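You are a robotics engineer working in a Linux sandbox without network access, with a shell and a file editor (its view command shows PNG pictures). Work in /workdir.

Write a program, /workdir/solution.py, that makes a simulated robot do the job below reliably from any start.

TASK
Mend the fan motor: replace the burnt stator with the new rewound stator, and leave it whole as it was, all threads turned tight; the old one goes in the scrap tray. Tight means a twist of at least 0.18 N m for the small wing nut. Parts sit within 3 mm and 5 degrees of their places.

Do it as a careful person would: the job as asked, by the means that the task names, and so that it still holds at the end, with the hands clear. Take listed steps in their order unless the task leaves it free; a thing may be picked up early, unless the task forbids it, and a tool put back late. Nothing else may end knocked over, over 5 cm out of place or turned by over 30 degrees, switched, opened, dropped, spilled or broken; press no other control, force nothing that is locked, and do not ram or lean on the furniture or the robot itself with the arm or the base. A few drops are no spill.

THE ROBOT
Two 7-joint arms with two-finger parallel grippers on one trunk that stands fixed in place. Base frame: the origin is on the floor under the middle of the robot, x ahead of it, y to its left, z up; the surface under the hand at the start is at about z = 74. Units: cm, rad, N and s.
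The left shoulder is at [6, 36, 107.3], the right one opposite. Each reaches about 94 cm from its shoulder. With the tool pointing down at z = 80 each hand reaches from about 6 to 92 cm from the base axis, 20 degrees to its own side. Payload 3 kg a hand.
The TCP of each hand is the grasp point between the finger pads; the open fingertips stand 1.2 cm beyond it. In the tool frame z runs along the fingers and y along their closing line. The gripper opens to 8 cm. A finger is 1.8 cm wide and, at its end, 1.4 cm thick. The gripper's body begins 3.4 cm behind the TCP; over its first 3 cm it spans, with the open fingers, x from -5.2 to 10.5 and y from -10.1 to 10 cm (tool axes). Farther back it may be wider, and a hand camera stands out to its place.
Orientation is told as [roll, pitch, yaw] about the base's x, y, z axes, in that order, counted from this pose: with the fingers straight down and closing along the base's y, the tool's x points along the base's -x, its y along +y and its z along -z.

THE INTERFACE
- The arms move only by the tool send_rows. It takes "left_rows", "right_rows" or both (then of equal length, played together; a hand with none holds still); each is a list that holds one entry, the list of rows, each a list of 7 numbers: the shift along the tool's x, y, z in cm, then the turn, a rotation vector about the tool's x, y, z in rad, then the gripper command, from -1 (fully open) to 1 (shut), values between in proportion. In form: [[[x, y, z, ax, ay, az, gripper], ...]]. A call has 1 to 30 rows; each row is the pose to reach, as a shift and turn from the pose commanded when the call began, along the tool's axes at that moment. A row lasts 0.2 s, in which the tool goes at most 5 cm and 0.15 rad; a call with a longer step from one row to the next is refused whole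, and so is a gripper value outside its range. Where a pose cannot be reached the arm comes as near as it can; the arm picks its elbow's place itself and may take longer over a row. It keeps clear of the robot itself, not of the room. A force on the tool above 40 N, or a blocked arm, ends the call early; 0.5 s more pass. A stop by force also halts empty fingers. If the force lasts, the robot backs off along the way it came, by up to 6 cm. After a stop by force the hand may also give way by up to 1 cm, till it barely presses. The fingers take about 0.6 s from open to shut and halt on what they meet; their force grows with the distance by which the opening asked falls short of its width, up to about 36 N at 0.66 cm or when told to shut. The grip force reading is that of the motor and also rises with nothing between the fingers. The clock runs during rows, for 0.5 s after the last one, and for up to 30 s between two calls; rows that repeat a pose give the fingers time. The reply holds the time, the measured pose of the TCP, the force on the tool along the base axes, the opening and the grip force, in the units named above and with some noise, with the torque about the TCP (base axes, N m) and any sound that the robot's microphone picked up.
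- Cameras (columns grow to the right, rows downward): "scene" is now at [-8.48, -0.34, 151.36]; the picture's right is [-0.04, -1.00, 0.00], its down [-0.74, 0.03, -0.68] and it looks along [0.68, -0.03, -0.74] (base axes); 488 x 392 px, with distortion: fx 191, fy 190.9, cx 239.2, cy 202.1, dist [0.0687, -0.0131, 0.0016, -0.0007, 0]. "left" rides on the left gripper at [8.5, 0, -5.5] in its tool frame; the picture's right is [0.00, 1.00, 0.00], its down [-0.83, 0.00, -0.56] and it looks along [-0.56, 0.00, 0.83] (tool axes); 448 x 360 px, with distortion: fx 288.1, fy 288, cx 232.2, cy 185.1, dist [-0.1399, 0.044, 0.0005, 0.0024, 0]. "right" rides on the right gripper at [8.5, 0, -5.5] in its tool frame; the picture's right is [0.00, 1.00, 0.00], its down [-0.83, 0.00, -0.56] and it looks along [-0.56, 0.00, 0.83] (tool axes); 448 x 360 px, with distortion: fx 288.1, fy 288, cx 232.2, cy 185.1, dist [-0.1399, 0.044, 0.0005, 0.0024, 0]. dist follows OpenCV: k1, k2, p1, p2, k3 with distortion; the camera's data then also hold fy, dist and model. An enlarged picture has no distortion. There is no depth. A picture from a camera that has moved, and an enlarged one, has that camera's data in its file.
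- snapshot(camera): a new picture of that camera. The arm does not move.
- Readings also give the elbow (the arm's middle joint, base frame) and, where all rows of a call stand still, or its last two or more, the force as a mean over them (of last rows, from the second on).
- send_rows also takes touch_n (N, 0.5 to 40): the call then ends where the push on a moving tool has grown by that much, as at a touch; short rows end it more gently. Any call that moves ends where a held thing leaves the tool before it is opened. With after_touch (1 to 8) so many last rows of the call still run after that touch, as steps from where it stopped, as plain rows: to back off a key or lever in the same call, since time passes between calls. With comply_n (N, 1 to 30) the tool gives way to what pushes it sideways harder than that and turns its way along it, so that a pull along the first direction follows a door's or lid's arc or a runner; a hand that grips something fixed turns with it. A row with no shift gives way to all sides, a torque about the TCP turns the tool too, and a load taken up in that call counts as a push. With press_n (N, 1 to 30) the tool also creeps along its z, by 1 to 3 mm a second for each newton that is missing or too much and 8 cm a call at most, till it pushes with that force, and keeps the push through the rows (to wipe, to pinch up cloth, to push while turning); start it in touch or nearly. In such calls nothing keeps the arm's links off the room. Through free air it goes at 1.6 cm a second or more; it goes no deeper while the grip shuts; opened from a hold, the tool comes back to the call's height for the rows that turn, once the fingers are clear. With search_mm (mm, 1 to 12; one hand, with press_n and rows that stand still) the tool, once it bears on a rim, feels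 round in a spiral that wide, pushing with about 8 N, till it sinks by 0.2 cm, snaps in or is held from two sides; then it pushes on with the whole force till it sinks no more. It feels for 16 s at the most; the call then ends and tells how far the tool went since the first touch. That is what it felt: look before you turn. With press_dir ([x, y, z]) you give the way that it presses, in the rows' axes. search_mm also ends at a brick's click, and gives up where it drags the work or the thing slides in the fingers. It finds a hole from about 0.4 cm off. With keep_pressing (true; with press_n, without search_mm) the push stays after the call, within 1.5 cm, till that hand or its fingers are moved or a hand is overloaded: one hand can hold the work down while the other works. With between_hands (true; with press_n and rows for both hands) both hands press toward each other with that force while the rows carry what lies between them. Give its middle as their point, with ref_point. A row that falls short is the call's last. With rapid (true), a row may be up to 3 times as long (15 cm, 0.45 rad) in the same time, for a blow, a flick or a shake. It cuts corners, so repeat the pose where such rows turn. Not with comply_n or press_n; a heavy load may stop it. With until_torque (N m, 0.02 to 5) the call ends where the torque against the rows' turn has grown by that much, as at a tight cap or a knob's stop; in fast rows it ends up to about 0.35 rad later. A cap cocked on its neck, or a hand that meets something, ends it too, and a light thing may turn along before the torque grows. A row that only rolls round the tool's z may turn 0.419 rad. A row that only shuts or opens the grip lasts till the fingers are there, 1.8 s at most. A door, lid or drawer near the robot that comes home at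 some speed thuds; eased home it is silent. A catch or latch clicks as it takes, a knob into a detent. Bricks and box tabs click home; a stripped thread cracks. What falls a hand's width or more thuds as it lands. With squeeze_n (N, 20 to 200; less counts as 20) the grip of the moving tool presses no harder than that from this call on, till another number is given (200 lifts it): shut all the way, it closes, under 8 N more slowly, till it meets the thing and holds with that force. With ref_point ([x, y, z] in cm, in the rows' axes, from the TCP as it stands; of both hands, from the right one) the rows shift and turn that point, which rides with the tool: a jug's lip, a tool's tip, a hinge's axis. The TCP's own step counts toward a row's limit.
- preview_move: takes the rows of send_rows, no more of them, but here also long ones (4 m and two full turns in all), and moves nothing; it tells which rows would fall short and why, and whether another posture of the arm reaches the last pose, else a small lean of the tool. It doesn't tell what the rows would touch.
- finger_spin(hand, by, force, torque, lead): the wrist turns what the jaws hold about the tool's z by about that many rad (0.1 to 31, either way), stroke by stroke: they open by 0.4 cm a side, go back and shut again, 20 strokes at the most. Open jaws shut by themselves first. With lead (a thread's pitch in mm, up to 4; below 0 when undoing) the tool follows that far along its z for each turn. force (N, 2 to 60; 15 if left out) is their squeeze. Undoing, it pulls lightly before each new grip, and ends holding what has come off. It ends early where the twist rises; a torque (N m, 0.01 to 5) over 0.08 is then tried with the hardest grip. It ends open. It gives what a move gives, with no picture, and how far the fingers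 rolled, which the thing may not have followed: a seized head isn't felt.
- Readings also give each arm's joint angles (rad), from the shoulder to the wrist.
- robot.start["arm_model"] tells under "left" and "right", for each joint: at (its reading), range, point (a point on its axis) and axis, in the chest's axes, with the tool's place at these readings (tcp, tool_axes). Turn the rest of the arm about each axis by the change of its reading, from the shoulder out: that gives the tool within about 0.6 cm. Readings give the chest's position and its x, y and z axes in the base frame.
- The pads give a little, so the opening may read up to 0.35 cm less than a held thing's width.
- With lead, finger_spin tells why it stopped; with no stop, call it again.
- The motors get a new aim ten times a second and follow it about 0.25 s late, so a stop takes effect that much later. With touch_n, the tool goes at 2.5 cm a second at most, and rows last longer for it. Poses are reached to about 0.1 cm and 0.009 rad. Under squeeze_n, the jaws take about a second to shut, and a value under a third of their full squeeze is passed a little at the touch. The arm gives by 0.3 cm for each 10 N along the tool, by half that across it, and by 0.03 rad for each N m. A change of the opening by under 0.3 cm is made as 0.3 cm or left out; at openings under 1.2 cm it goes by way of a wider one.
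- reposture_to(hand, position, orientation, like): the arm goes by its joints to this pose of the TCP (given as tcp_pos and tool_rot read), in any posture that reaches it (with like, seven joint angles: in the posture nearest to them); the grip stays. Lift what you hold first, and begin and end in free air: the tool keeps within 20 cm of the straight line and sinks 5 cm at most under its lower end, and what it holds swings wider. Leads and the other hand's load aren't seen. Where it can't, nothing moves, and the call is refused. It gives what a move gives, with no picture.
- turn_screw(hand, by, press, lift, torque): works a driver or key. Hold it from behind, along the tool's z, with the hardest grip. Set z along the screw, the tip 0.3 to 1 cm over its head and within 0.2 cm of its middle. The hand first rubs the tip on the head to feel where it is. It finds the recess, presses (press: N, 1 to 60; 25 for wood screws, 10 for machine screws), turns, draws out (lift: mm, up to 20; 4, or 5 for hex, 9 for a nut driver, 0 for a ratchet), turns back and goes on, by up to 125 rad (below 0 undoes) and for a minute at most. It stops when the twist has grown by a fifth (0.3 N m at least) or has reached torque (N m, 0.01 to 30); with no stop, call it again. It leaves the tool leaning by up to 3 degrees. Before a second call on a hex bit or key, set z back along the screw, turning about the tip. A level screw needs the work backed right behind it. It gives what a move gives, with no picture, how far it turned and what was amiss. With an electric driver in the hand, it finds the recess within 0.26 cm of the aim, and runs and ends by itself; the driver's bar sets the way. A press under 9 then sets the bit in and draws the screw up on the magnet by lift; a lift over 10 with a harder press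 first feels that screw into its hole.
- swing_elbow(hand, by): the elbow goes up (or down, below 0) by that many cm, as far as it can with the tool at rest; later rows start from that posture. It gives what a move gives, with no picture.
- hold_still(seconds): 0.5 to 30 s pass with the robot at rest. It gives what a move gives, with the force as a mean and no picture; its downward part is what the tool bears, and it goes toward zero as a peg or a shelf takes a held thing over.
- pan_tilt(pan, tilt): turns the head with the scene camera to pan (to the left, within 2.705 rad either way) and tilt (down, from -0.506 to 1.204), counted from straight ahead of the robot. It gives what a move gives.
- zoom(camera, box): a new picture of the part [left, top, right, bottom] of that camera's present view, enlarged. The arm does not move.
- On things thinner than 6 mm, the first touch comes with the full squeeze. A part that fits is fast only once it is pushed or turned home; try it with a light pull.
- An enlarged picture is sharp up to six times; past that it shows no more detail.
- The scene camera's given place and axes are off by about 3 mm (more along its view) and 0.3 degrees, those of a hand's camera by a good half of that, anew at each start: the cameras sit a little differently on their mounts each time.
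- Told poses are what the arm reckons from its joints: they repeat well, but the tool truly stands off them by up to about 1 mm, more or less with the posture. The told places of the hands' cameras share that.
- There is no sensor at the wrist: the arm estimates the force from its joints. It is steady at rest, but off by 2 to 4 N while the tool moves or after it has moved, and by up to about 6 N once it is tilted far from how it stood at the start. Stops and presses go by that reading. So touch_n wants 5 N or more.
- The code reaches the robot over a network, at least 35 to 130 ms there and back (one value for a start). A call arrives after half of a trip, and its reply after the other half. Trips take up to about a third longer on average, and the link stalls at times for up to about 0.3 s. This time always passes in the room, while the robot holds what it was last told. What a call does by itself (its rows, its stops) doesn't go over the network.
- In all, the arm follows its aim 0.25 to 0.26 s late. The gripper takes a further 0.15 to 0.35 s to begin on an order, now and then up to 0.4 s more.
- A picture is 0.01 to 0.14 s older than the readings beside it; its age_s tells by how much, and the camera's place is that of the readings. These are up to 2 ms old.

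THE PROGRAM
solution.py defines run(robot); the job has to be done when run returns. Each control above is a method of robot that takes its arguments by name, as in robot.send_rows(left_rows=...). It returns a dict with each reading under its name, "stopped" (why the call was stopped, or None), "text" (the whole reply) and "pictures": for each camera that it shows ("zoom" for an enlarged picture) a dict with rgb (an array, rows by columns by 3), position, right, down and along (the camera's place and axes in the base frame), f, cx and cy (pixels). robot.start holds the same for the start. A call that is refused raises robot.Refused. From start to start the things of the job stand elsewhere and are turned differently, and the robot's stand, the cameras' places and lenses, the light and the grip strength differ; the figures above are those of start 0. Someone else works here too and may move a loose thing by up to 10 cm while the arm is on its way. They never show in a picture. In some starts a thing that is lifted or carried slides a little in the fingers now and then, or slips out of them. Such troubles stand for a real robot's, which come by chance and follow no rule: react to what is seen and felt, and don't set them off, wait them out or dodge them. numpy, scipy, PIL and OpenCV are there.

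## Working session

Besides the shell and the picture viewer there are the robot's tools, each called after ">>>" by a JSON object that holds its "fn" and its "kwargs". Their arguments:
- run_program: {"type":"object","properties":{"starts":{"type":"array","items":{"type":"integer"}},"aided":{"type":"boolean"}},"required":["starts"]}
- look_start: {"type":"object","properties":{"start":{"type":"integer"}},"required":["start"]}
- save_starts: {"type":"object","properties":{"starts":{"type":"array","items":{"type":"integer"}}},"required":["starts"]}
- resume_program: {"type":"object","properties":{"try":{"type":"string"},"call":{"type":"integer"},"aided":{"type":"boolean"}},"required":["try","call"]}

Start 0 reads:
clock: 0.0
left_tcp_pos: [52.06, 15.02, 104.89]
left_tool_rot: [0.0, 0.0, 0.0]
left_wrist_force: [0.0, -0.1, -0.2]
left_ft_torque: [0.01, 0.0, 0.0]
left_grip_width: 8.01
left_gripper_force: 0.0
left_joint angles: [0.297, -0.099, 0.129, 2.244, 0.016, 0.995, 0.417]
left_elbow: [10.51, 33.49, 139.61]
right_tcp_pos: [51.32, -26.41, 107.76]
right_tool_rot: [0.0, -0.002, 0.0]
right_wrist_force: [-0.1, -0.2, -0.1]
right_ft_torque: [0.02, -0.01, 0.0]
right_grip_width: 8.01
right_gripper_force: 0.0
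right_joint angles: [0.101, -0.258, 0.103, 2.337, 0.03, 1.061, 0.187]
right_elbow: [5.8, -35.19, 139.89]
chest position: [-0.01, -0.01, 107.3]
chest axes: [[1.0, 0.0, 0.0], [0.0, 1.0, 0.0], [0.0, 0.0, 1.0]]
head pan, tilt: [-0.044, 0.827]
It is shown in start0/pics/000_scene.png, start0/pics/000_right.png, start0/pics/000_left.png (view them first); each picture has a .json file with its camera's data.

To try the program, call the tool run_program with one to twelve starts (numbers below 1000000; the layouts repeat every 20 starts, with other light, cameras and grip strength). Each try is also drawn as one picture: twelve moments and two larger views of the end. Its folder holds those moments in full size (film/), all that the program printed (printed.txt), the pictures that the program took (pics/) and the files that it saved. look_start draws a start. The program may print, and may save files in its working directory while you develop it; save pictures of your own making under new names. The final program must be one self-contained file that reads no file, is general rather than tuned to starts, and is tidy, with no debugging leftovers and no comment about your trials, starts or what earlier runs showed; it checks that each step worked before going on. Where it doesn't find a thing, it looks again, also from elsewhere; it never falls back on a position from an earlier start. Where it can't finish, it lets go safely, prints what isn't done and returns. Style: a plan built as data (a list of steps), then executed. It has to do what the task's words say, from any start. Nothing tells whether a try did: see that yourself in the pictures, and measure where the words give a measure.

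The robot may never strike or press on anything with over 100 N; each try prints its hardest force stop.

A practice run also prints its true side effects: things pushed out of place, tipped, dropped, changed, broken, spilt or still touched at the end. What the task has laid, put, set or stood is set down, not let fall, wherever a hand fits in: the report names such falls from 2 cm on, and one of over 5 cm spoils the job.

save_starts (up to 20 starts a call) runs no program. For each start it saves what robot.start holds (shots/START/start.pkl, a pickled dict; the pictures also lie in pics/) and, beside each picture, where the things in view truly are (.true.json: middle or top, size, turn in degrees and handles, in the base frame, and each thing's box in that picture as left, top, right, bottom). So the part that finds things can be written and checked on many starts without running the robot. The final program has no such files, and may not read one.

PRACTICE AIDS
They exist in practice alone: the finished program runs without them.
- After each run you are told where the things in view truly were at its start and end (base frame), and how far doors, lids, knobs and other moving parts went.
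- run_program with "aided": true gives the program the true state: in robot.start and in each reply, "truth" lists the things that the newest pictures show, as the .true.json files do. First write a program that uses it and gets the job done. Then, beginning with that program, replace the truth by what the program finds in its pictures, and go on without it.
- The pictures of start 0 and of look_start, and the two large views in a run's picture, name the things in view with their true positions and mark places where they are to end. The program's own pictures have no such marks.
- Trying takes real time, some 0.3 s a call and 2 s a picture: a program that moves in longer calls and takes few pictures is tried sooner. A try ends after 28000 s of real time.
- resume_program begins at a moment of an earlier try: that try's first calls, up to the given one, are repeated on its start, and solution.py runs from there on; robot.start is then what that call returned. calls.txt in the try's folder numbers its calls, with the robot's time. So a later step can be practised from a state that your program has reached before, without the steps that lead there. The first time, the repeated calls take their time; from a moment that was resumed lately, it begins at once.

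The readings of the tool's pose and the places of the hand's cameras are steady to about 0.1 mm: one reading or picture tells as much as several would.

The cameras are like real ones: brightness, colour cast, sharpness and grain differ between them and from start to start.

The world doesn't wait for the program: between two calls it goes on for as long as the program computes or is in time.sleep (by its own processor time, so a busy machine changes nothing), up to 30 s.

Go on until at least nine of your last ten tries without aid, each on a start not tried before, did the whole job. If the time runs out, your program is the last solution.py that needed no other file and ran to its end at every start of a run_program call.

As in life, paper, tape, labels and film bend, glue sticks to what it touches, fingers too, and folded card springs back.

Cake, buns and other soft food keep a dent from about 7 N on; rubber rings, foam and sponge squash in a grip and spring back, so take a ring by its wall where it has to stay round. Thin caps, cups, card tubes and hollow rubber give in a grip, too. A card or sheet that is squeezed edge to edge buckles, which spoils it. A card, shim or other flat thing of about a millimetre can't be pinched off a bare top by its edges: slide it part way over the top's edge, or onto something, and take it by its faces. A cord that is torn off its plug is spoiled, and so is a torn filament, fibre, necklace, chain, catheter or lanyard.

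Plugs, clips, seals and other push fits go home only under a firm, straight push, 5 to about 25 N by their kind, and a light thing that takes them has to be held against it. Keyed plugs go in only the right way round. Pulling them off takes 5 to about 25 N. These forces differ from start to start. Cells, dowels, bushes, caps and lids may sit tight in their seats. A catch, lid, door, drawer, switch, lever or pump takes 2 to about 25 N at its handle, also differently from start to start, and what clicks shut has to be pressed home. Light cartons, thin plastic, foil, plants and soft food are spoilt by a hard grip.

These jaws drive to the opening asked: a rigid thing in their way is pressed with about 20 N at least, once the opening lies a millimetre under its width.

```bash
cd /workdir; ls -laR . | head -50; cat start0/pics/*.json
```

```text
.:
total 16
drwxr-xr-x  4 agent agent 4096 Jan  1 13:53 .
drwxr-xr-x 22 root  root  4096 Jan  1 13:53 ..
drwxr-xr-x  2 agent agent 4096 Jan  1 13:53 pics
drwxr-xr-x  3 agent agent 4096 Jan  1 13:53 start0

./pics:
total 8
drwxr-xr-x 2 agent agent 4096 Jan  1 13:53 .
drwxr-xr-x 4 agent agent 4096 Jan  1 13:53 ..

./start0:
total 12
drwxr-xr-x 3 agent agent 4096 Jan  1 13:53 .
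drwxr-xr-x 4 agent agent 4096 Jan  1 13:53 ..
drwxr-xr-x 2 agent agent 4096 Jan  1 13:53 pics

./start0/pics:
total 768
drwxr-xr-x 2 agent agent   4096 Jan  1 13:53 .
drwxr-xr-x 3 agent agent   4096 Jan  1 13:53 ..
-rw-r--r-- 1 agent agent    270 Jan  1  1970 000_left.json
-rw-r--r-- 1 agent agent 220024 Jan  1  1970 000_left.png
-rw-r--r-- 1 agent agent    271 Jan  1  1970 000_right.json
-rw-r--r-- 1 agent agent 260447 Jan  1  1970 000_right.png
-rw-r--r-- 1 agent agent    275 Jan  1  1970 000_scene.json
-rw-r--r-- 1 agent agent 281592 Jan  1  1970 000_scene.png
{"position": [43.52, 15.09, 110.37], "right": [-0.0022, 1.0, 0.0002], "down": [0.8269, 0.0017, 0.5624], "along": [0.5624, 0.0014, -0.8269], "f": 288.1, "cx": 232.2, "cy": 185.1, "fy": 288.0, "dist": [-0.1399, 0.044, 0.0005, 0.0024, 0], "model": "radial", "age_s": 0.026}{"position": [42.83, -26.29, 113.24], "right": [-0.0008, 1.0, 0.0001], "down": [0.8262, 0.0006, 0.5634], "along": [0.5634, 0.0005, -0.8262], "f": 288.1, "cx": 232.2, "cy": 185.1, "fy": 288.0, "dist": [-0.1399, 0.044, 0.0005, 0.0024, 0], "model": "radial", "age_s": 0.023}{"position": [-8.48, -0.34, 151.36], "right": [-0.0428, -0.9991, 0.0], "down": [-0.736, 0.0315, -0.6763], "along": [0.6757, -0.0289, -0.7367], "f": 191.0, "cx": 239.2, "cy": 202.1, "fy": 190.9, "dist": [0.0687, -0.0131, 0.0016, -0.0007, 0], "model": "radial", "age_s": 0.023}
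```

View /workdir/start0/pics/000_scene.png

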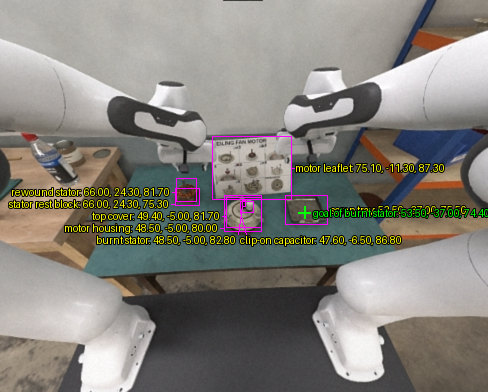

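View /workdir/start0/pics/000_right.png

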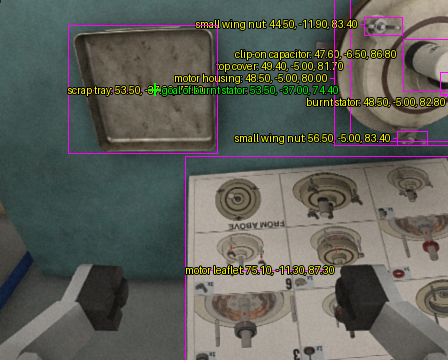

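View /workdir/start0/pics/000_left.png

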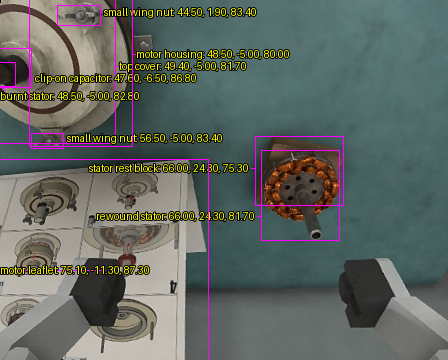

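>>> {"fn": "save_starts", "kwargs": {"starts": [0,1,2,3,4,5,6,7,8,9,10,11,12,13,14,15,16,17,18,19]}}

```text
shots/0: start.pkl, pics/000_scene.true.json, pics/000_right.true.json, pics/000_left.true.json
shots/1: start.pkl, pics/000_scene.true.json, pics/000_right.true.json, pics/000_left.true.json
shots/2: start.pkl, pics/000_scene.true.json, pics/000_right.true.json, pics/000_left.true.json
shots/3: start.pkl, pics/000_scene.true.json, pics/000_right.true.json, pics/000_left.true.json
shots/4: start.pkl, pics/000_scene.true.json, pics/000_right.true.json, pics/000_left.true.json
shots/5: start.pkl, pics/000_scene.true.json, pics/000_right.true.json, pics/000_left.true.json
shots/6: start.pkl, pics/000_scene.true.json, pics/000_right.true.json, pics/000_left.true.json
shots/7: start.pkl, pics/000_scene.true.json, pics/000_right.true.json, pics/000_left.true.json
shots/8: start.pkl, pics/000_scene.true.json, pics/000_right.true.json, pics/000_left.true.json
shots/9: start.pkl, pics/000_scene.true.json, pics/000_right.true.json, pics/000_left.true.json
shots/10: start.pkl, pics/000_scene.true.json, pics/000_right.true.json, pics/000_left.true.json
shots/11: start.pkl, pics/000_scene.true.json, pics/000_right.true.json, pics/000_left.true.json
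shots/12: start.pkl, pics/000_scene.true.json, pics/000_right.true.json, pics/000_left.true.json
shots/13: start.pkl, pics/000_scene.true.json, pics/000_right.true.json, pics/000_left.true.json
shots/14: start.pkl, pics/000_scene.true.json, pics/000_right.true.json, pics/000_left.true.json
shots/15: start.pkl, pics/000_scene.true.json, pics/000_right.true.json, pics/000_left.true.json
shots/16: start.pkl, pics/000_scene.true.json, pics/000_right.true.json, pics/000_left.true.json
shots/17: start.pkl, pics/000_scene.true.json, pics/000_right.true.json, pics/000_left.true.json
shots/18: start.pkl, pics/000_scene.true.json, pics/000_right.true.json, pics/000_left.true.json
shots/19: start.pkl, pics/000_scene.true.json, pics/000_right.true.json, pics/000_left.true.json
```

```bash
cd /workdir; ls -R shots | head -30; cat shots/0/pics/*.true.json; nproc; python -c "import cv2,scipy,numpy;print(cv2.__version__,scipy.__version__,numpy.__version__)"; python --version
```

```text
shots:
0
1
10
11
12
13
14
15
16
17
18
19
2
3
4
5
6
7
8
9

shots/0:
pics
start.pkl

shots/0/pics:
000_left.json
000_left.png
000_left.true.json
{"time_s": 0.0, "things": [{"name": "rewound stator", "centre": [66.0, 24.3, 81.7], "size": [10.4, 10.4, 11.7], "yaw": -101.0, "tilt": 0, "foot_top_z": [75.8, 87.5], "box": [261, 150, 339, 240]}, {"name": "top cover", "centre": [49.4, -5.0, 81.7], "size": [15.8, 15.9, 5.0], "yaw": -90.0, "tilt": 0, "foot_top_z": [79.2, 84.2], "box": [-6, -8, 115, 143]}, {"name": "clip-on capacitor", "centre": [47.6, -6.5, 86.8], "size": [5.8, 3.0, 5.1], "yaw": -120.0, "tilt": 2, "foot_top_z": [84.1, 89.4], "box": [-4, 48, 31, 87]}, {"name": "small wing nut", "centre": [56.5, -5.0, 83.4], "size": [3.4, 1.4, 1.8], "yaw": -90.0, "tilt": 0, "foot_top_z": [82.5, 84.3], "box": [31, 133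, 63, 148]}, {"name": "small wing nut", "centre": [44.5, 1.9, 83.4], "size": [3.4, 1.4, 1.8], "yaw": -90.0, "tilt": 0, "foot_top_z": [82.5, 84.3], "box": [57, 5, 100, 25]}, {"name": "small wing nut", "centre": [44.5, -11.9, 83.4], "size": [3.4, 1.4, 1.8], "yaw": -90.0, "tilt": 0, "foot_top_z": [82.5, 84.3]}, {"name": "burnt stator", "centre": [48.5, -5.0, 82.8], "size": [10.4, 10.4, 11.7], "yaw": -90.0, "tilt": 0, "foot_top_z": [77.0, 88.7], "box": [-4, 62, 15, 86]}, {"name": "scrap", "top": [53.5, -37.0, 74.4], "size": [16.4, 15.4], "yaw": -90.0}, {"name": "motor housing", "centre": [48.5, -5.0, 80.0], "size": [18.0, 17.7, 7.6], "yaw": -90.0, "tilt": 0, "foot_top_z": [76.2, 83.8], "box": [29, -9, 132, 146]}, {"name": "stator rest block", "centre": [66.0, 24.3, 75.3], "size": [10.0, 10.0, 2.6], "yaw": -101.0, "tilt": 0, "foot_top_z": [74.0, 76.6], "box": [255, 136, 343, 205]}, {"name": "scrap tray", "centre": [53.5, -37.0, 75.5], "size": [17.0, 16.0, 3.0], "yaw": -90.0, "tilt": 0, "foot_top_z": [74.0, 77.0]}, {"name": "motor leaflet", "centre": [75.1, -11.3, 87.3], "size": [42.0, 19.3, 26.5], "yaw": -85.0, "tilt": 0, "foot_top_z": [74.0, 100.5], "box": [-6, 159, 208, 382]}]}{"time_s": 0.0, "things": [{"name": "rewound stator", "centre": [66.0, 24.3, 81.7], "size": [10.4, 10.4, 11.7], "yaw": -101.0, "tilt": 0, "foot_top_z": [75.8, 87.5]}, {"name": "top cover", "centre": [49.4, -5.0, 81.7], "size": [15.8, 15.9, 5.0], "yaw": -90.0, "tilt": 0, "foot_top_z": [79.2, 84.2], "box": [350, -9, 474, 141]}, {"name": "clip-on capacitor", "centre": [47.6, -6.5, 86.8], "size": [5.8, 3.0, 5.1], "yaw": -120.0, "tilt": 2, "foot_top_z": [84.1, 89.4], "box": [403, 39, 468, 91]}, {"name": "small wing nut", "centre": [56.5, -5.0, 83.4], "size": [3.4, 1.4, 1.8], "yaw": -90.0, "tilt": 0, "foot_top_z":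 [82.5, 84.3], "box": [397, 131, 427, 145]}, {"name": "small wing nut", "centre": [44.5, 1.9, 83.4], "size": [3.4, 1.4, 1.8], "yaw": -90.0, "tilt": 0, "foot_top_z": [82.5, 84.3]}, {"name": "small wing nut", "centre": [44.5, -11.9, 83.4], "size": [3.4, 1.4, 1.8], "yaw": -90.0, "tilt": 0, "foot_top_z": [82.5, 84.3], "box": [364, 17, 402, 35]}, {"name": "burnt stator", "centre": [48.5, -5.0, 82.8], "size": [10.4, 10.4, 11.7], "yaw": -90.0, "tilt": 0, "foot_top_z": [77.0, 88.7], "box": [440, 72, 472, 94]}, {"name": "scrap", "top": [53.5, -37.0, 74.4], "size": [16.4, 15.4], "yaw": -90.0}, {"name": "motor housing", "centre": [48.5, -5.0, 80.0], "size": [18.0, 17.7, 7.6], "yaw": -90.0, "tilt": 0, "foot_top_z": [76.2, 83.8], "box": [334, -10, 474, 145]}, {"name": "stator rest block", "centre": [66.0, 24.3, 75.3], "size": [10.0, 10.0, 2.6], "yaw": -101.0, "tilt": 0, "foot_top_z": [74.0, 76.6]}, {"name": "scrap tray", "centre": [53.5, -37.0, 75.5], "size": [17.0, 16.0, 3.0], "yaw": -90.0, "tilt": 0, "foot_top_z": [74.0, 77.0], "box": [68, 25, 217, 153]}, {"name": "motor leaflet", "centre": [75.1, -11.3, 87.3], "size": [42.0, 19.3, 26.5], "yaw": -85.0, "tilt": 0, "foot_top_z": [74.0, 100.5], "box": [185, 156, 474, 382]}]}{"time_s": 0.0, "things": [{"name": "rewound stator", "centre": [66.0, 24.3, 81.7], "size": [10.4, 10.4, 11.7], "yaw": -101.0, "tilt": 0, "foot_top_z": [75.8, 87.5], "box": [176, 178, 196, 201]}, {"name": "top cover", "centre": [49.4, -5.0, 81.7], "size": [15.8, 15.9, 5.0], "yaw": -90.0, "tilt": 0, "foot_top_z": [79.2, 84.2], "box": [226, 197, 261, 227]}, {"name": "clip-on capacitor", "centre": [47.6, -6.5, 86.8], "size": [5.8, 3.0, 5.1], "yaw": -120.0, "tilt": 2, "foot_top_z": [84.1, 89.4], "box": [240, 201, 253, 212]}, {"name": "small wing nut", "centre": [56.5,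 -5.0, 83.4], "size": [3.4, 1.4, 1.8], "yaw": -90.0, "tilt": 0, "foot_top_z": [82.5, 84.3]}, {"name": "small wing nut", "centre": [44.5, 1.9, 83.4], "size": [3.4, 1.4, 1.8], "yaw": -90.0, "tilt": 0, "foot_top_z": [82.5, 84.3]}, {"name": "small wing nut", "centre": [44.5, -11.9, 83.4], "size": [3.4, 1.4, 1.8], "yaw": -90.0, "tilt": 0, "foot_top_z": [82.5, 84.3]}, {"name": "burnt stator", "centre": [48.5, -5.0, 82.8], "size": [10.4, 10.4, 11.7], "yaw": -90.0, "tilt": 0, "foot_top_z": [77.0, 88.7], "box": [242, 200, 245, 206]}, {"name": "scrap", "top": [53.5, -37.0, 74.4], "size": [16.4, 15.4], "yaw": -90.0}, {"name": "motor housing", "centre": [48.5, -5.0, 80.0], "size": [18.0, 17.7, 7.6], "yaw": -90.0, "tilt": 0, "foot_top_z": [76.2, 83.8], "box": [224, 195, 261, 231]}, {"name": "stator rest block", "centre": [66.0, 24.3, 75.3], "size": [10.0, 10.0, 2.6], "yaw": -101.0, "tilt": 0, "foot_top_z": [74.0, 76.6], "box": [175, 188, 199, 205]}, {"name": "scrap tray", "centre": [53.5, -37.0, 75.5], "size": [17.0, 16.0, 3.0], "yaw": -90.0, "tilt": 0, "foot_top_z": [74.0, 77.0], "box": [285, 195, 327, 224]}, {"name": "motor leaflet", "centre": [75.1, -11.3, 87.3], "size": [42.0, 19.3, 26.5], "yaw": -85.0, "tilt": 0, "foot_top_z": [74.0, 100.5], "box": [212, 136, 291, 199]}]}2
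4.12.0 1.16.1 2.3.5
Python 3.13.15
```

```bash
cd /workdir; cat > summ.py <<'E'
import json,pickle,numpy as np,cv2
for s in range(20):
    t=json.load(open(f'shots/{s}/pics/000_scene.true.json'))
    d=pickle.load(open(f'shots/{s}/start.pkl','rb'))
    print('---',s,d['left_tcp_pos'],d['right_tcp_pos'],d['pictures']['scene']['position'])
    for th in t['things']:
        print('  ',th['name'],th.get('centre',th.get('top')),th['size'],th['yaw'],th.get('foot_top_z'))
E
python summ.py | head -330; python -c "
import pickle
d=pickle.load(open('shots/0/start.pkl','rb'))
for k,v in d.items():
    if k!='pictures': print(k,v)
print({k:(v if k!='rgb' else v.shape) for k,v in d['pictures']['left'].items()})
"
```

```text
--- 0 [52.06, 15.02, 104.89] [51.32, -26.41, 107.76] [ -8.48  -0.34 151.36]
   rewound stator [66.0, 24.3, 81.7] [10.4, 10.4, 11.7] -101.0 [75.8, 87.5]
   top cover [49.4, -5.0, 81.7] [15.8, 15.9, 5.0] -90.0 [79.2, 84.2]
   clip-on capacitor [47.6, -6.5, 86.8] [5.8, 3.0, 5.1] -120.0 [84.1, 89.4]
   small wing nut [56.5, -5.0, 83.4] [3.4, 1.4, 1.8] -90.0 [82.5, 84.3]
   small wing nut [44.5, 1.9, 83.4] [3.4, 1.4, 1.8] -90.0 [82.5, 84.3]
   small wing nut [44.5, -11.9, 83.4] [3.4, 1.4, 1.8] -90.0 [82.5, 84.3]
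   burnt stator [48.5, -5.0, 82.8] [10.4, 10.4, 11.7] -90.0 [77.0, 88.7]
   scrap [53.5, -37.0, 74.4] [16.4, 15.4] -90.0 None
   motor housing [48.5, -5.0, 80.0] [18.0, 17.7, 7.6] -90.0 [76.2, 83.8]
   stator rest block [66.0, 24.3, 75.3] [10.0, 10.0, 2.6] -101.0 [74.0, 76.6]
   scrap tray [53.5, -37.0, 75.5] [17.0, 16.0, 3.0] -90.0 [74.0, 77.0]
   motor leaflet [75.1, -11.3, 87.3] [42.0, 19.3, 26.5] -85.0 [74.0, 100.5]
--- 1 [45.76, 27.01, 108.1] [54.88, -14.5, 106.76] [ -8.92   0.3  150.71]
   rewound stator [40.8, 31.5, 79.8] [10.4, 10.4, 11.7] -179.0 [74.0, 85.7]
   top cover [49.5, 10.0, 81.7] [15.8, 15.9, 5.0] -90.0 [79.2, 84.2]
   clip-on capacitor [47.6, 8.5, 86.8] [5.8, 3.0, 5.1] -120.0 [84.1, 89.4]
   small wing nut [56.5, 10.0, 83.4] [3.4, 1.4, 1.8] -90.0 [82.5, 84.3]
   small wing nut [44.5, 16.9, 83.4] [3.4, 1.4, 1.8] -90.0 [82.5, 84.3]
   small wing nut [44.5, 3.1, 83.4] [3.4, 1.4, 1.8] -90.0 [82.5, 84.3]
   burnt stator [48.5, 10.0, 82.8] [10.4, 10.4, 11.7] -90.0 [77.0, 88.7]
   scrap [53.5, -22.0, 74.4] [16.4, 15.4] -90.0 None
   scrap tray [53.5, -22.0, 75.5] [17.0, 16.0, 3.0] -90.0 [74.0, 77.0]
   motor housing [48.5, 10.0, 80.0] [18.0, 17.7, 7.6] -90.0 [76.2, 83.8]
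   stator rest block [53.5, 40.0, 75.3] [10.0, 10.0, 2.6] -90.0 [74.0, 76.6]
   motor leaflet [79.1, 0.7, 87.3] [42.0, 19.3, 26.5] -99.0 [74.0, 100.5]
--- 2 [51.54, 31.63, 107.71] [51.1, -15.99, 105.87] [-8.6600e+00  1.0000e-01  1.5107e+02]
   rewound stator [46.8, 30.9, 81.7] [10.4, 10.4, 11.7] -105.0 [75.8, 87.5]
   top cover [54.5, 5.0, 81.7] [15.8, 15.9, 5.0] -90.0 [79.2, 84.2]
   clip-on capacitor [52.6, 3.5, 86.8] [5.8, 3.0, 5.1] -120.0 [84.1, 89.4]
   small wing nut [61.5, 5.0, 83.4] [3.4, 1.4, 1.8] -90.0 [82.5, 84.3]
   small wing nut [49.5, 11.9, 83.4] [3.4, 1.4, 1.8] -90.0 [82.5, 84.3]
   small wing nut [49.5, -1.9, 83.4] [3.4, 1.4, 1.8] -90.0 [82.5, 84.3]
   burnt stator [53.5, 5.0, 82.8] [10.4, 10.4, 11.7] -90.0 [77.0, 88.7]
   scrap [58.5, -27.0, 74.4] [16.4, 15.4] -90.0 None
   stator rest block [46.8, 30.9, 75.3] [10.0, 10.0, 2.6] -105.0 [74.0, 76.6]
   scrap tray [58.5, -27.0, 75.5] [17.0, 16.0, 3.0] -90.0 [74.0, 77.0]
   motor housing [53.5, 5.0, 80.0] [18.0, 17.7, 7.6] -90.0 [76.2, 83.8]
--- 3 [49.56, 20.78, 104.26] [54.52, -32.55, 102.71] [ -8.66  -0.3  151.08]
   rewound stator [61.0, 21.8, 81.7] [10.4, 10.4, 11.7] -83.0 [75.8, 87.5]
   top cover [59.4, -5.0, 81.7] [15.8, 15.9, 5.0] -90.0 [79.2, 84.2]
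   clip-on capacitor [57.6, -6.5, 86.8] [5.8, 3.0, 5.1] -120.0 [84.1, 89.4]
   small wing nut [66.5, -5.0, 83.4] [3.4, 1.4, 1.8] -90.0 [82.5, 84.3]
   small wing nut [54.5, 1.9, 83.4] [3.4, 1.4, 1.8] -90.0 [82.5, 84.3]
   small wing nut [54.5, -11.9, 83.4] [3.4, 1.4, 1.8] -90.0 [82.5, 84.3]
   burnt stator [58.5, -5.0, 82.8] [10.4, 10.4, 11.7] -90.0 [77.0, 88.7]
   scrap [63.5, -37.0, 74.4] [16.4, 15.4] -90.0 None
   scrap tray [63.5, -37.0, 75.5] [17.0, 16.0, 3.0] -90.0 [74.0, 77.0]
   stator rest block [61.0, 21.8, 75.3] [10.0, 10.0, 2.6] -83.0 [74.0, 76.6]
   motor housing [58.5, -5.0, 80.0] [18.0, 17.7, 7.6] -90.0 [76.2, 83.8]
--- 4 [57.05, 23.53, 112.54] [52.46, -16.94, 111.73] [ -8.08  -0.87 152.15]
   rewound stator [78.7, 34.1, 81.7] [10.4, 10.4, 11.7] -83.0 [75.8, 87.5]
   top cover [64.4, 5.0, 81.7] [15.8, 15.9, 5.0] -90.0 [79.2, 84.2]
   clip-on capacitor [62.6, 3.5, 86.8] [5.8, 3.0, 5.1] -120.0 [84.1, 89.4]
   small wing nut [71.5, 5.0, 83.4] [3.4, 1.4, 1.8] -90.0 [82.5, 84.3]
   small wing nut [59.5, 11.9, 83.4] [3.4, 1.4, 1.8] -90.0 [82.5, 84.3]
   small wing nut [59.5, -1.9, 83.4] [3.4, 1.4, 1.8] -90.0 [82.5, 84.3]
   burnt stator [63.5, 5.0, 82.8] [10.4, 10.4, 11.7] -90.0 [77.0, 88.7]
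   scrap [68.5, -27.0, 74.4] [16.4, 15.4] -90.0 None
   motor housing [63.5, 5.0, 80.0] [18.0, 17.7, 7.6] -90.0 [76.2, 83.8]
   scrap tray [68.5, -27.0, 75.5] [17.0, 16.0, 3.0] -90.0 [74.0, 77.0]
   stator rest block [78.7, 34.1, 75.3] [10.0, 10.0, 2.6] -83.0 [74.0, 76.6]
--- 5 [56.25, 13.98, 110.37] [57.87, -36.88, 102.56] [ -8.5   -1.14 151.44]
   rewound stator [65.4, 18.7, 81.7] [10.4, 10.4, 11.7] -115.0 [75.8, 87.5]
   top cover [59.4, -5.0, 81.7] [15.8, 15.9, 5.0] -90.0 [79.2, 84.2]
   clip-on capacitor [57.6, -6.5, 86.8] [5.8, 3.0, 5.1] -120.0 [84.1, 89.4]
   small wing nut [66.5, -5.0, 83.4] [3.4, 1.4, 1.8] -90.0 [82.5, 84.3]
   small wing nut [54.5, 1.9, 83.4] [3.4, 1.4, 1.8] -90.0 [82.5, 84.3]
   small wing nut [54.5, -11.9, 83.4] [3.4, 1.4, 1.8] -90.0 [82.5, 84.3]
   burnt stator [58.5, -5.0, 82.8] [10.4, 10.4, 11.7] -90.0 [77.0, 88.7]
   scrap [63.5, -37.0, 74.4] [16.4, 15.4] -90.0 None
   scrap tray [63.5, -37.0, 75.5] [17.0, 16.0, 3.0] -90.0 [74.0, 77.0]
   stator rest block [65.4, 18.7, 75.3] [10.0, 10.0, 2.6] -115.0 [74.0, 76.6]
   motor housing [58.5, -5.0, 80.0] [18.0, 17.7, 7.6] -90.0 [76.2, 83.8]
--- 6 [63.08, 29.11, 111.69] [45.24, -24.34, 103.36] [ -8.74  -0.17 150.96]
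   rewound stator [45.7, 20.1, 79.8] [10.4, 10.4, 11.7] 13.0 [74.0, 85.7]
   top cover [54.4, 0.0, 81.7] [15.8, 15.9, 5.0] -90.0 [79.2, 84.2]
   clip-on capacitor [52.6, -1.5, 86.8] [5.8, 3.0, 5.1] -120.0 [84.1, 89.4]
   small wing nut [61.5, 0.0, 83.4] [3.4, 1.4, 1.8] -90.0 [82.5, 84.3]
   small wing nut [49.5, 6.9, 83.4] [3.4, 1.4, 1.8] -90.0 [82.5, 84.3]
   small wing nut [49.5, -6.9, 83.4] [3.4, 1.4, 1.8] -90.0 [82.5, 84.3]
   burnt stator [53.5, 0.0, 82.8] [10.4, 10.4, 11.7] -90.0 [77.0, 88.7]
   scrap [58.5, -32.0, 74.4] [16.4, 15.4] -90.0 None
   scrap tray [58.5, -32.0, 75.5] [17.0, 16.0, 3.0] -90.0 [74.0, 77.0]
   motor housing [53.5, 0.0, 80.0] [18.0, 17.7, 7.6] -90.0 [76.2, 83.8]
   stator rest block [58.5, 30.0, 75.3] [10.0, 10.0, 2.6] -90.0 [74.0, 76.6]
   motor leaflet [79.9, 1.8, 87.3] [42.0, 19.3, 26.5] -86.0 [74.0, 100.5]
--- 7 [52.15, 29.4, 105.48] [50.77, -15.6, 105.64] [ -8.51  -0.43 151.31]
   rewound stator [57.3, 24.8, 81.7] [10.4, 10.4, 11.7] -98.0 [75.8, 87.5]
   top cover [64.5, 5.0, 81.7] [15.8, 15.9, 5.0] -90.0 [79.2, 84.2]
   clip-on capacitor [62.6, 3.5, 86.8] [5.8, 3.0, 5.1] -120.0 [84.1, 89.4]
   small wing nut [71.5, 5.0, 83.4] [3.4, 1.4, 1.8] -90.0 [82.5, 84.3]
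   small wing nut [59.5, 11.9, 83.4] [3.4, 1.4, 1.8] -90.0 [82.5, 84.3]
   small wing nut [59.5, -1.9, 83.4] [3.4, 1.4, 1.8] -90.0 [82.5, 84.3]
   burnt stator [63.5, 5.0, 82.8] [10.4, 10.4, 11.7] -90.0 [77.0, 88.7]
   scrap [68.5, -27.0, 74.4] [16.4, 15.4] -90.0 None
   stator rest block [57.3, 24.8, 75.3] [10.0, 10.0, 2.6] -98.0 [74.0, 76.6]
   motor housing [63.5, 5.0, 80.0] [18.0, 17.7, 7.6] -90.0 [76.2, 83.8]
   scrap tray [68.5, -27.0, 75.5] [17.0, 16.0, 3.0] -90.0 [74.0, 77.0]
--- 8 [55.43, 40.52, 104.6] [40.56, -6.15, 107.15] [ -8.82   0.48 150.87]
   rewound stator [47.3, 26.4, 79.8] [10.4, 10.4, 11.7] 179.0 [74.0, 85.7]
   top cover [44.4, 10.0, 81.7] [15.8, 15.9, 5.0] -90.0 [79.2, 84.2]
   clip-on capacitor [42.6, 8.5, 86.8] [5.8, 3.0, 5.1] -120.0 [84.1, 89.4]
   small wing nut [51.5, 10.0, 83.4] [3.4, 1.4, 1.8] -90.0 [82.5, 84.3]
   small wing nut [39.5, 16.9, 83.4] [3.4, 1.4, 1.8] -90.0 [82.5, 84.3]
   small wing nut [39.5, 3.1, 83.4] [3.4, 1.4, 1.8] -90.0 [82.5, 84.3]
   burnt stator [43.5, 10.0, 82.8] [10.4, 10.4, 11.7] -90.0 [77.0, 88.7]
   scrap [48.5, -22.0, 74.4] [16.4, 15.4] -90.0 None
   stator rest block [48.5, 40.0, 75.3] [10.0, 10.0, 2.6] -90.0 [74.0, 76.6]
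   motor housing [43.5, 10.0, 80.0] [18.0, 17.7, 7.6] -90.0 [76.2, 83.8]
   motor leaflet [68.4, 17.3, 87.3] [42.0, 19.3, 26.5] -100.0 [74.0, 100.5]
   scrap tray [48.5, -22.0, 75.5] [17.0, 16.0, 3.0] -90.0 [74.0, 77.0]
--- 9 [48.27, 30.74, 111.14] [51.52, -14.55, 106.73] [ -8.33   0.56 151.62]
   rewound stator [58.0, 33.1, 81.7] [10.4, 10.4, 11.7] -95.0 [75.8, 87.5]
   top cover [59.5, 10.0, 81.7] [15.8, 15.9, 5.0] -90.0 [79.2, 84.2]
   clip-on capacitor [57.6, 8.5, 86.8] [5.8, 3.0, 5.1] -120.0 [84.1, 89.4]
   small wing nut [66.5, 10.0, 83.4] [3.4, 1.4, 1.8] -90.0 [82.5, 84.3]
   small wing nut [54.5, 16.9, 83.4] [3.4, 1.4, 1.8] -90.0 [82.5, 84.3]
   small wing nut [54.5, 3.1, 83.4] [3.4, 1.4, 1.8] -90.0 [82.5, 84.3]
   burnt stator [58.5, 10.0, 82.8] [10.4, 10.4, 11.7] -90.0 [77.0, 88.7]
   scrap [63.5, -22.0, 74.4] [16.4, 15.4] -90.0 None
   scrap tray [63.5, -22.0, 75.5] [17.0, 16.0, 3.0] -90.0 [74.0, 77.0]
   stator rest block [58.0, 33.1, 75.3] [10.0, 10.0, 2.6] -95.0 [74.0, 76.6]
   motor housing [58.5, 10.0, 80.0] [18.0, 17.7, 7.6] -90.0 [76.2, 83.8]
--- 10 [57.35, 33.14, 103.98] [65.12, -23.84, 108.1] [ -7.62   0.68 153.18]
   rewound stator [76.2, 29.0, 81.7] [10.4, 10.4, 11.7] -108.0 [75.8, 87.5]
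   top cover [64.5, 10.0, 81.7] [15.8, 15.9, 5.0] -90.0 [79.2, 84.2]
   clip-on capacitor [62.6, 8.5, 86.8] [5.8, 3.0, 5.1] -120.0 [84.1, 89.4]
   small wing nut [71.5, 10.0, 83.4] [3.4, 1.4, 1.8] -90.0 [82.5, 84.3]
   small wing nut [59.5, 16.9, 83.4] [3.4, 1.4, 1.8] -90.0 [82.5, 84.3]
   small wing nut [59.5, 3.1, 83.4] [3.4, 1.4, 1.8] -90.0 [82.5, 84.3]
   burnt stator [63.5, 10.0, 82.8] [10.4, 10.4, 11.7] -90.0 [77.0, 88.7]
   scrap [68.5, -22.0, 74.4] [16.4, 15.4] -90.0 None
   scrap tray [68.5, -22.0, 75.5] [17.0, 16.0, 3.0] -90.0 [74.0, 77.0]
   stator rest block [76.2, 29.0, 75.3] [10.0, 10.0, 2.6] -108.0 [74.0, 76.6]
   motor housing [63.5, 10.0, 80.0] [18.0, 17.7, 7.6] -90.0 [76.2, 83.8]
--- 11 [53.67, 31.31, 109.54] [58.13, -22.47, 105.96] [ -8.18  -0.36 151.88]
   rewound stator [69.9, 22.0, 79.8] [10.4, 10.4, 11.7] -94.0 [74.0, 85.7]
   top cover [64.5, 5.0, 81.7] [15.8, 15.9, 5.0] -90.0 [79.2, 84.2]
   clip-on capacitor [62.6, 3.5, 86.8] [5.8, 3.0, 5.1] -120.0 [84.1, 89.4]
   small wing nut [71.5, 5.0, 83.4] [3.4, 1.4, 1.8] -90.0 [82.5, 84.3]
   small wing nut [59.5, 11.9, 83.4] [3.4, 1.4, 1.8] -90.0 [82.5, 84.3]
   small wing nut [59.5, -1.9, 83.4] [3.4, 1.4, 1.8] -90.0 [82.5, 84.3]
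   burnt stator [63.5, 5.0, 82.8] [10.4, 10.4, 11.7] -90.0 [77.0, 88.7]
   scrap [68.5, -27.0, 74.4] [16.4, 15.4] -90.0 None
   scrap tray [68.5, -27.0, 75.5] [17.0, 16.0, 3.0] -90.0 [74.0, 77.0]
   stator rest block [68.5, 35.0, 75.3] [10.0, 10.0, 2.6] -90.0 [74.0, 76.6]
   motor housing [63.5, 5.0, 80.0] [18.0, 17.7, 7.6] -90.0 [76.2, 83.8]
--- 12 [61.5, 18.82, 105.97] [53.33, -19.26, 106.88] [ -9.71   0.18 149.78]
   rewound stator [48.9, 17.4, 79.8] [10.4, 10.4, 11.7] 15.0 [74.0, 85.7]
   top cover [54.4, 0.0, 81.7] [15.8, 15.9, 5.0] -90.0 [79.2, 84.2]
   clip-on capacitor [52.6, -1.5, 86.8] [5.8, 3.0, 5.1] -120.0 [84.1, 89.4]
   small wing nut [61.5, 0.0, 83.4] [3.4, 1.4, 1.8] -90.0 [82.5, 84.3]
   small wing nut [49.5, 6.9, 83.4] [3.4, 1.4, 1.8] -90.0 [82.5, 84.3]
   small wing nut [49.5, -6.9, 83.4] [3.4, 1.4, 1.8] -90.0 [82.5, 84.3]
   burnt stator [53.5, 0.0, 82.8] [10.4, 10.4, 11.7] -90.0 [77.0, 88.7]
   scrap [58.5, -32.0, 74.4] [16.4, 15.4] -90.0 None
   stator rest block [58.5, 30.0, 75.3] [10.0, 10.0, 2.6] -90.0 [74.0, 76.6]
   motor leaflet [80.2, 4.1, 87.3] [42.0, 19.3, 26.5] -87.0 [74.0, 100.5]
   motor housing [53.5, 0.0, 80.0] [18.0, 17.7, 7.6] -90.0 [76.2, 83.8]
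   scrap tray [58.5, -32.0, 75.5] [17.0, 16.0, 3.0] -90.0 [74.0, 77.0]
--- 13 [58.74, 31.56, 109.35] [62.14, -27.74, 112.14] [ -8.73  -0.34 150.98]
   rewound stator [46.8, 28.0, 81.7] [10.4, 10.4, 11.7] -86.0 [75.8, 87.5]
   top cover [54.4, 0.0, 81.7] [15.8, 15.9, 5.0] -90.0 [79.2, 84.2]
   clip-on capacitor [52.6, -1.5, 86.8] [5.8, 3.0, 5.1] -120.0 [84.1, 89.4]
   small wing nut [61.5, 0.0, 83.4] [3.4, 1.4, 1.8] -90.0 [82.5, 84.3]
   small wing nut [49.5, 6.9, 83.4] [3.4, 1.4, 1.8] -90.0 [82.5, 84.3]
   burnt stator [53.5, 0.0, 82.8] [10.4, 10.4, 11.7] -90.0 [77.0, 88.7]
   scrap [58.5, -32.0, 74.4] [16.4, 15.4] -90.0 None
   stator rest block [46.8, 28.0, 75.3] [10.0, 10.0, 2.6] -86.0 [74.0, 76.6]
   scrap tray [58.5, -32.0, 75.5] [17.0, 16.0, 3.0] -90.0 [74.0, 77.0]
   motor leaflet [82.7, -1.5, 87.3] [42.0, 19.3, 26.5] -79.0 [74.0, 100.5]
   motor housing [53.5, 0.0, 80.0] [18.0, 17.7, 7.6] -90.0 [76.2, 83.8]
--- 14 [48.89, 18.64, 108.36] [49.46, -21.84, 104.17] [ -7.79  -0.65 152.72]
   rewound stator [66.6, 11.9, 79.8] [10.4, 10.4, 11.7] -105.0 [74.0, 85.7]
   top cover [59.4, -5.0, 81.7] [15.8, 15.9, 5.0] -90.0 [79.2, 84.2]
   clip-on capacitor [57.6, -6.5, 86.8] [5.8, 3.0, 5.1] -120.0 [84.1, 89.4]
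   small wing nut [66.5, -5.0, 83.4] [3.4, 1.4, 1.8] -90.0 [82.5, 84.3]
   small wing nut [54.5, 1.9, 83.4] [3.4, 1.4, 1.8] -90.0 [82.5, 84.3]
   small wing nut [54.5, -11.9, 83.4] [3.4, 1.4, 1.8] -90.0 [82.5, 84.3]
   burnt stator [58.5, -5.0, 82.8] [10.4, 10.4, 11.7] -90.0 [77.0, 88.7]
   scrap [63.5, -37.0, 74.4] [16.4, 15.4] -90.0 None
   motor housing [58.5, -5.0, 80.0] [18.0, 17.7, 7.6] -90.0 [76.2, 83.8]
   scrap tray [63.5, -37.0, 75.5] [17.0, 16.0, 3.0] -90.0 [74.0, 77.0]
   stator rest block [63.5, 25.0, 75.3] [10.0, 10.0, 2.6] -90.0 [74.0, 76.6]
--- 15 [50.25, 22.33, 109.41] [53.18, -26.16, 103.23] [-8.5800e+00  2.0000e-02  1.5119e+02]
   rewound stator [49.9, 18.6, 79.8] [10.4, 10.4, 11.7] -49.0 [74.0, 85.7]
   top cover [59.4, 0.0, 81.7] [15.8, 15.9, 5.0] -90.0 [79.2, 84.2]
   clip-on capacitor [57.6, -1.5, 86.8] [5.8, 3.0, 5.1] -120.0 [84.1, 89.4]
   small wing nut [66.5, 0.0, 83.4] [3.4, 1.4, 1.8] -90.0 [82.5, 84.3]
   small wing nut [54.5, 6.9, 83.4] [3.4, 1.4, 1.8] -90.0 [82.5, 84.3]
   small wing nut [54.5, -6.9, 83.4] [3.4, 1.4, 1.8] -90.0 [82.5, 84.3]
   burnt stator [58.5, 0.0, 82.8] [10.4, 10.4, 11.7] -90.0 [77.0, 88.7]
   scrap [63.5, -32.0, 74.4] [16.4, 15.4] -90.0 None
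   scrap tray [63.5, -32.0, 75.5] [17.0, 16.0, 3.0] -90.0 [74.0, 77.0]
   motor housing [58.5, 0.0, 80.0] [18.0, 17.7, 7.6] -90.0 [76.2, 83.8]
   stator rest block [63.5, 30.0, 75.3] [10.0, 10.0, 2.6] -90.0 [74.0, 76.6]
--- 16 [53.23, 21.36, 110.08] [49.67, -22.05, 112.55] [ -8.94  -0.8  150.73]
   rewound stator [57.5, 21.5, 79.8] [10.4, 10.4, 11.7] 177.0 [74.0, 85.7]
   top cover [44.5, 5.0, 81.7] [15.8, 15.9, 5.0] -90.0 [79.2, 84.2]
   clip-on capacitor [42.6, 3.5, 86.8] [5.8, 3.0, 5.1] -120.0 [84.1, 89.4]
   small wing nut [51.5, 5.0, 83.4] [3.4, 1.4, 1.8] -90.0 [82.5, 84.3]
   small wing nut [39.5, 11.9, 83.4] [3.4, 1.4, 1.8] -90.0 [82.5, 84.3]
   small wing nut [39.5, -1.9, 83.4] [3.4, 1.4, 1.8] -90.0 [82.5, 84.3]
   burnt stator [43.5, 5.0, 82.8] [10.4, 10.4, 11.7] -90.0 [77.0, 88.7]
   scrap [48.5, -27.0, 74.4] [16.4, 15.4] -90.0 None
   motor leaflet [75.6, 11.5, 87.3] [42.0, 19.3, 26.5] -86.0 [74.0, 100.5]
   motor housing [43.5, 5.0, 80.0] [18.0, 17.7, 7.6] -90.0 [76.2, 83.8]
   stator rest block [48.5, 35.0, 75.3] [10.0, 10.0, 2.6] -90.0 [74.0, 76.6]
   scrap tray [48.5, -27.0, 75.5] [17.0, 16.0, 3.0] -90.0 [74.0, 77.0]
--- 17 [51.14, 14.78, 106.41] [55.03, -29.88, 104.17] [ -8.81  -0.6  150.89]
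   rewound stator [44.5, 16.0, 79.8] [10.4, 10.4, 11.7] 26.0 [74.0, 85.7]
   top cover [54.4, -5.0, 81.7] [15.8, 15.9, 5.0] -90.0 [79.2, 84.2]
   clip-on capacitor [52.6, -6.5, 86.8] [5.8, 3.0, 5.1] -120.0 [84.1, 89.4]
   small wing nut [61.5, -5.0, 83.4] [3.4, 1.4, 1.8] -90.0 [82.5, 84.3]
   small wing nut [49.5, 1.9, 83.4] [3.4, 1.4, 1.8] -90.0 [82.5, 84.3]
   small wing nut [49.5, -11.9, 83.4] [3.4, 1.4, 1.8] -90.0 [82.5, 84.3]
   burnt stator [53.5, -5.0, 82.8] [10.4, 10.4, 11.7] -90.0 [77.0, 88.7]
   scrap [58.5, -37.0, 74.4] [16.4, 15.4] -90.0 None
   scrap tray [58.5, -37.0, 75.5] [17.0, 16.0, 3.0] -90.0 [74.0, 77.0]
   stator rest block [58.5, 25.0, 75.3] [10.0, 10.0, 2.6] -90.0 [74.0, 76.6]
   motor housing [53.5, -5.0, 80.0] [18.0, 17.7, 7.6] -90.0 [76.2, 83.8]
   motor leaflet [83.4, -6.5, 87.3] [42.0, 19.3, 26.5] -93.0 [74.0, 100.5]
--- 18 [56.61, 11.6, 102.65] [59.02, -35.53, 102.52] [ -8.48  -1.35 151.53]
   rewound stator [64.9, 7.2, 79.8] [10.4, 10.4, 11.7] 164.0 [74.0, 85.7]
   top cover [54.4, -10.0, 81.7] [15.8, 15.9, 5.0] -90.0 [79.2, 84.2]
   clip-on capacitor [52.6, -11.5, 86.8] [5.8, 3.0, 5.1] -120.0 [84.1, 89.4]
   small wing nut [61.5, -10.0, 83.4] [3.4, 1.4, 1.8] -90.0 [82.5, 84.3]
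   small wing nut [49.5, -3.1, 83.4] [3.4, 1.4, 1.8] -90.0 [82.5, 84.3]
   small wing nut [49.5, -16.9, 83.4] [3.4, 1.4, 1.8] -90.0 [82.5, 84.3]
   burnt stator [53.5, -10.0, 82.8] [10.4, 10.4, 11.7] -90.0 [77.0, 88.7]
   scrap [58.5, -42.0, 74.4] [16.4, 15.4] -90.0 None
   scrap tray [58.5, -42.0, 75.5] [17.0, 16.0, 3.0] -90.0 [74.0, 77.0]
   stator rest block [58.5, 20.0, 75.3] [10.0, 10.0, 2.6] -90.0 [74.0, 76.6]
   motor housing [53.5, -10.0, 80.0] [18.0, 17.7, 7.6] -90.0 [76.2, 83.8]
   motor leaflet [85.1, -13.4, 87.3] [42.0, 19.3, 26.5] -89.0 [74.0, 100.5]
--- 19 [58.82, 25.98, 103.26] [62.07, -27.56, 111.21] [ -9.27  -1.23 150.4 ]
   rewound stator [44.2, 16.5, 79.8] [10.4, 10.4, 11.7] 175.0 [74.0, 85.7]
   top cover [44.4, 0.0, 81.7] [15.8, 15.9, 5.0] -90.0 [79.2, 84.2]
   clip-on capacitor [42.6, -1.5, 86.8] [5.8, 3.0, 5.1] -120.0 [84.1, 89.4]
   burnt stator [43.5, 0.0, 82.8] [10.4, 10.4, 11.7] -90.0 [77.0, 88.7]
   scrap [48.5, -32.0, 74.4] [16.4, 15.4] -90.0 None
   stator rest block [48.5, 30.0, 75.3] [10.0, 10.0, 2.6] -90.0 [74.0, 76.6]
   motor leaflet [74.4, 6.6, 87.3] [42.0, 19.3, 26.5] -94.0 [74.0, 100.5]
   scrap tray [48.5, -32.0, 75.5] [17.0, 16.0, 3.0] -90.0 [74.0, 77.0]
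   motor housing [43.5, 0.0, 80.0] [18.0, 17.7, 7.6] -90.0 [76.2, 83.8]
stopped None
text clock: 0.0
left_tcp_pos: [52.06, 15.02, 104.89]
left_tool_rot: [0.0, 0.0, 0.0]
left_wrist_force: [0.0, -0.1, -0.2]
left_ft_torque: [0.01, 0.0, 0.0]
left_grip_width: 8.01
left_gripper_force: 0.0
left_joint angles: [0.297, -0.099, 0.129, 2.244, 0.016, 0.995, 0.417]
left_elbow: [10.51, 33.49, 139.61]
right_tcp_pos: [51.32, -26.41, 107.76]
right_tool_rot: [0.0, -0.002, 0.0]
right_wrist_force: [-0.1, -0.2, -0.1]
right_ft_torque: [0.02, -0.01, 0.0]
right_grip_width: 8.01
right_gripper_force: 0.0
right_joint angles: [0.101, -0.258, 0.103, 2.337, 0.03, 1.061, 0.187]
right_elbow: [5.8, -35.19, 139.89]
chest position: [-0.01, -0.01, 107.3]
chest axes: [[1.0, 0.0, 0.0], [0.0, 1.0, 0.0], [0.0, 0.0, 1.0]]
head pan, tilt: [-0.044, 0.827]
clock 0.0
left_tcp_pos [52.06, 15.02, 104.89]
left_tool_rot [0.0, 0.0, 0.0]
left_wrist_force [0.0, -0.1, -0.2]
left_ft_torque [0.01, 0.0, 0.0]
left_grip_width 8.01
left_gripper_force 0.0
left_joint angles [0.297, -0.099, 0.129, 2.244, 0.016, 0.995, 0.417]
left_elbow [10.51, 33.49, 139.61]
right_tcp_pos [51.32, -26.41, 107.76]
right_tool_rot [0.0, -0.002, 0.0]
right_wrist_force [-0.1, -0.2, -0.1]
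right_ft_torque [0.02, -0.01, 0.0]
right_grip_width 8.01
right_gripper_force 0.0
right_joint angles [0.101, -0.258, 0.103, 2.337, 0.03, 1.061, 0.187]
right_elbow [5.8, -35.19, 139.89]
chest position [-0.01, -0.01, 107.3]
chest axes [[1.0, 0.0, 0.0], [0.0, 1.0, 0.0], [0.0, 0.0, 1.0]]
head pan, tilt [-0.044, 0.827]
arm_model {'left': {'at': [0.29601, -0.09948, 0.12846, 2.24467, 0.01518, 0.99554, 0.41626], 'range': [[-2.86234, 2.86234], [-1.72788, 1.72788], [-2.86234, 2.86234], [0.10472, 3.03687], [-2.86234, 2.86234], [-0.57596, 3.12414], [-3.64774, 2.07694]], 'point': [[6.0, 36.0, 0.0], [6.0, 36.0, 0.0], [3.0, 36.92, 31.44], [10.48, 33.53, 32.26], [44.01, 18.59, 18.29], [44.01, 18.59, 18.29], [52.06, 15.03, 7.59]], 'axis': [[0.0, 0.0, -1.0], [0.2918, 0.9565, 0.0], [0.0949, -0.029, -0.9951], [0.4114, 0.9114, 0.0127], [-0.7676, 0.3389, 0.544], [0.4039, 0.9148, 0.0], [-0.0001, 0.0, 1.0]], 'slides': [False, False, False, False, False, False, False], 'tcp': [52.06, 15.03, -2.41], 'tool_axes': [[-1.0, -0.0006, -0.0001], [-0.0006, 1.0, 0.0], [0.0001, 0.0, -1.0]]}, 'right': {'at': [0.10071, -0.25779, 0.10263, 2.3363, 0.02932, 1.06046, 0.18623], 'range': [[-2.86234, 2.86234], [-1.72788, 1.72788], [-2.86234, 2.86234], [0.10472, 3.03687], [-2.86234, 2.86234], [-0.57596, 3.12414], [-3.64774, 2.07694]], 'point': [[6.0, -36.0, 0.0], [6.0, -36.0, 0.0], [-2.01, -36.81, 30.56], [5.8, -35.17, 32.65], [42.66, -28.01, 21.14], [42.66, -28.01, 21.14], [51.32, -26.39, 10.45]], 'axis': [[0.0, 0.0, 1.0], [-0.1006, 0.9949, 0.0], [-0.2536, -0.0256, 0.967], [-0.1986, 0.9797, -0.0261], [0.8583, 0.161, -0.4872], [-0.1846, 0.9828, -0.0005], [0.0015, -0.0002, -1.0]], 'slides': [False, False, False, False, False, False, False], 'tcp': [51.34, -26.39, 0.45], 'tool_axes': [[-1.0, 0.0006, -0.0015], [0.0006,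 1.0, -0.0002], [0.0015, -0.0002, -1.0]]}}
{'position': array([ 43.52,  15.09, 110.37]), 'right': array([-2.2e-03,  1.0e+00,  2.0e-04]), 'down': array([0.8269, 0.0017, 0.5624]), 'along': array([ 0.5624,  0.0014, -0.8269]), 'f': 288.1, 'cx': 232.2, 'cy': 185.1, 'fy': 288.0, 'dist': array([-0.1399,  0.044 ,  0.0005,  0.0024,  0.    ]), 'model': 'radial', 'age_s': 0.026, 'rgb': (360, 448, 3)}
```

```bash
cd /workdir; python -c "
import pickle,numpy as np,cv2
ims=[]
for s in range(20):
    d=pickle.load(open(f'shots/{s}/start.pkl','rb'))
    im=d['pictures']['scene']['rgb'][100:300,100:390]
    im=cv2.resize(im,None,fx=1.4,fy=1.4)
    cv2.putText(im,str(s),(5,20),0,0.7,(255,0,0),2)
    ims.append(im)
M=np.vstack([np.hstack(ims[i*4:i*4+4]) for i in range(5)])
cv2.imwrite('m.png',M[...,::-1])
"
```

```text
(no output)
```

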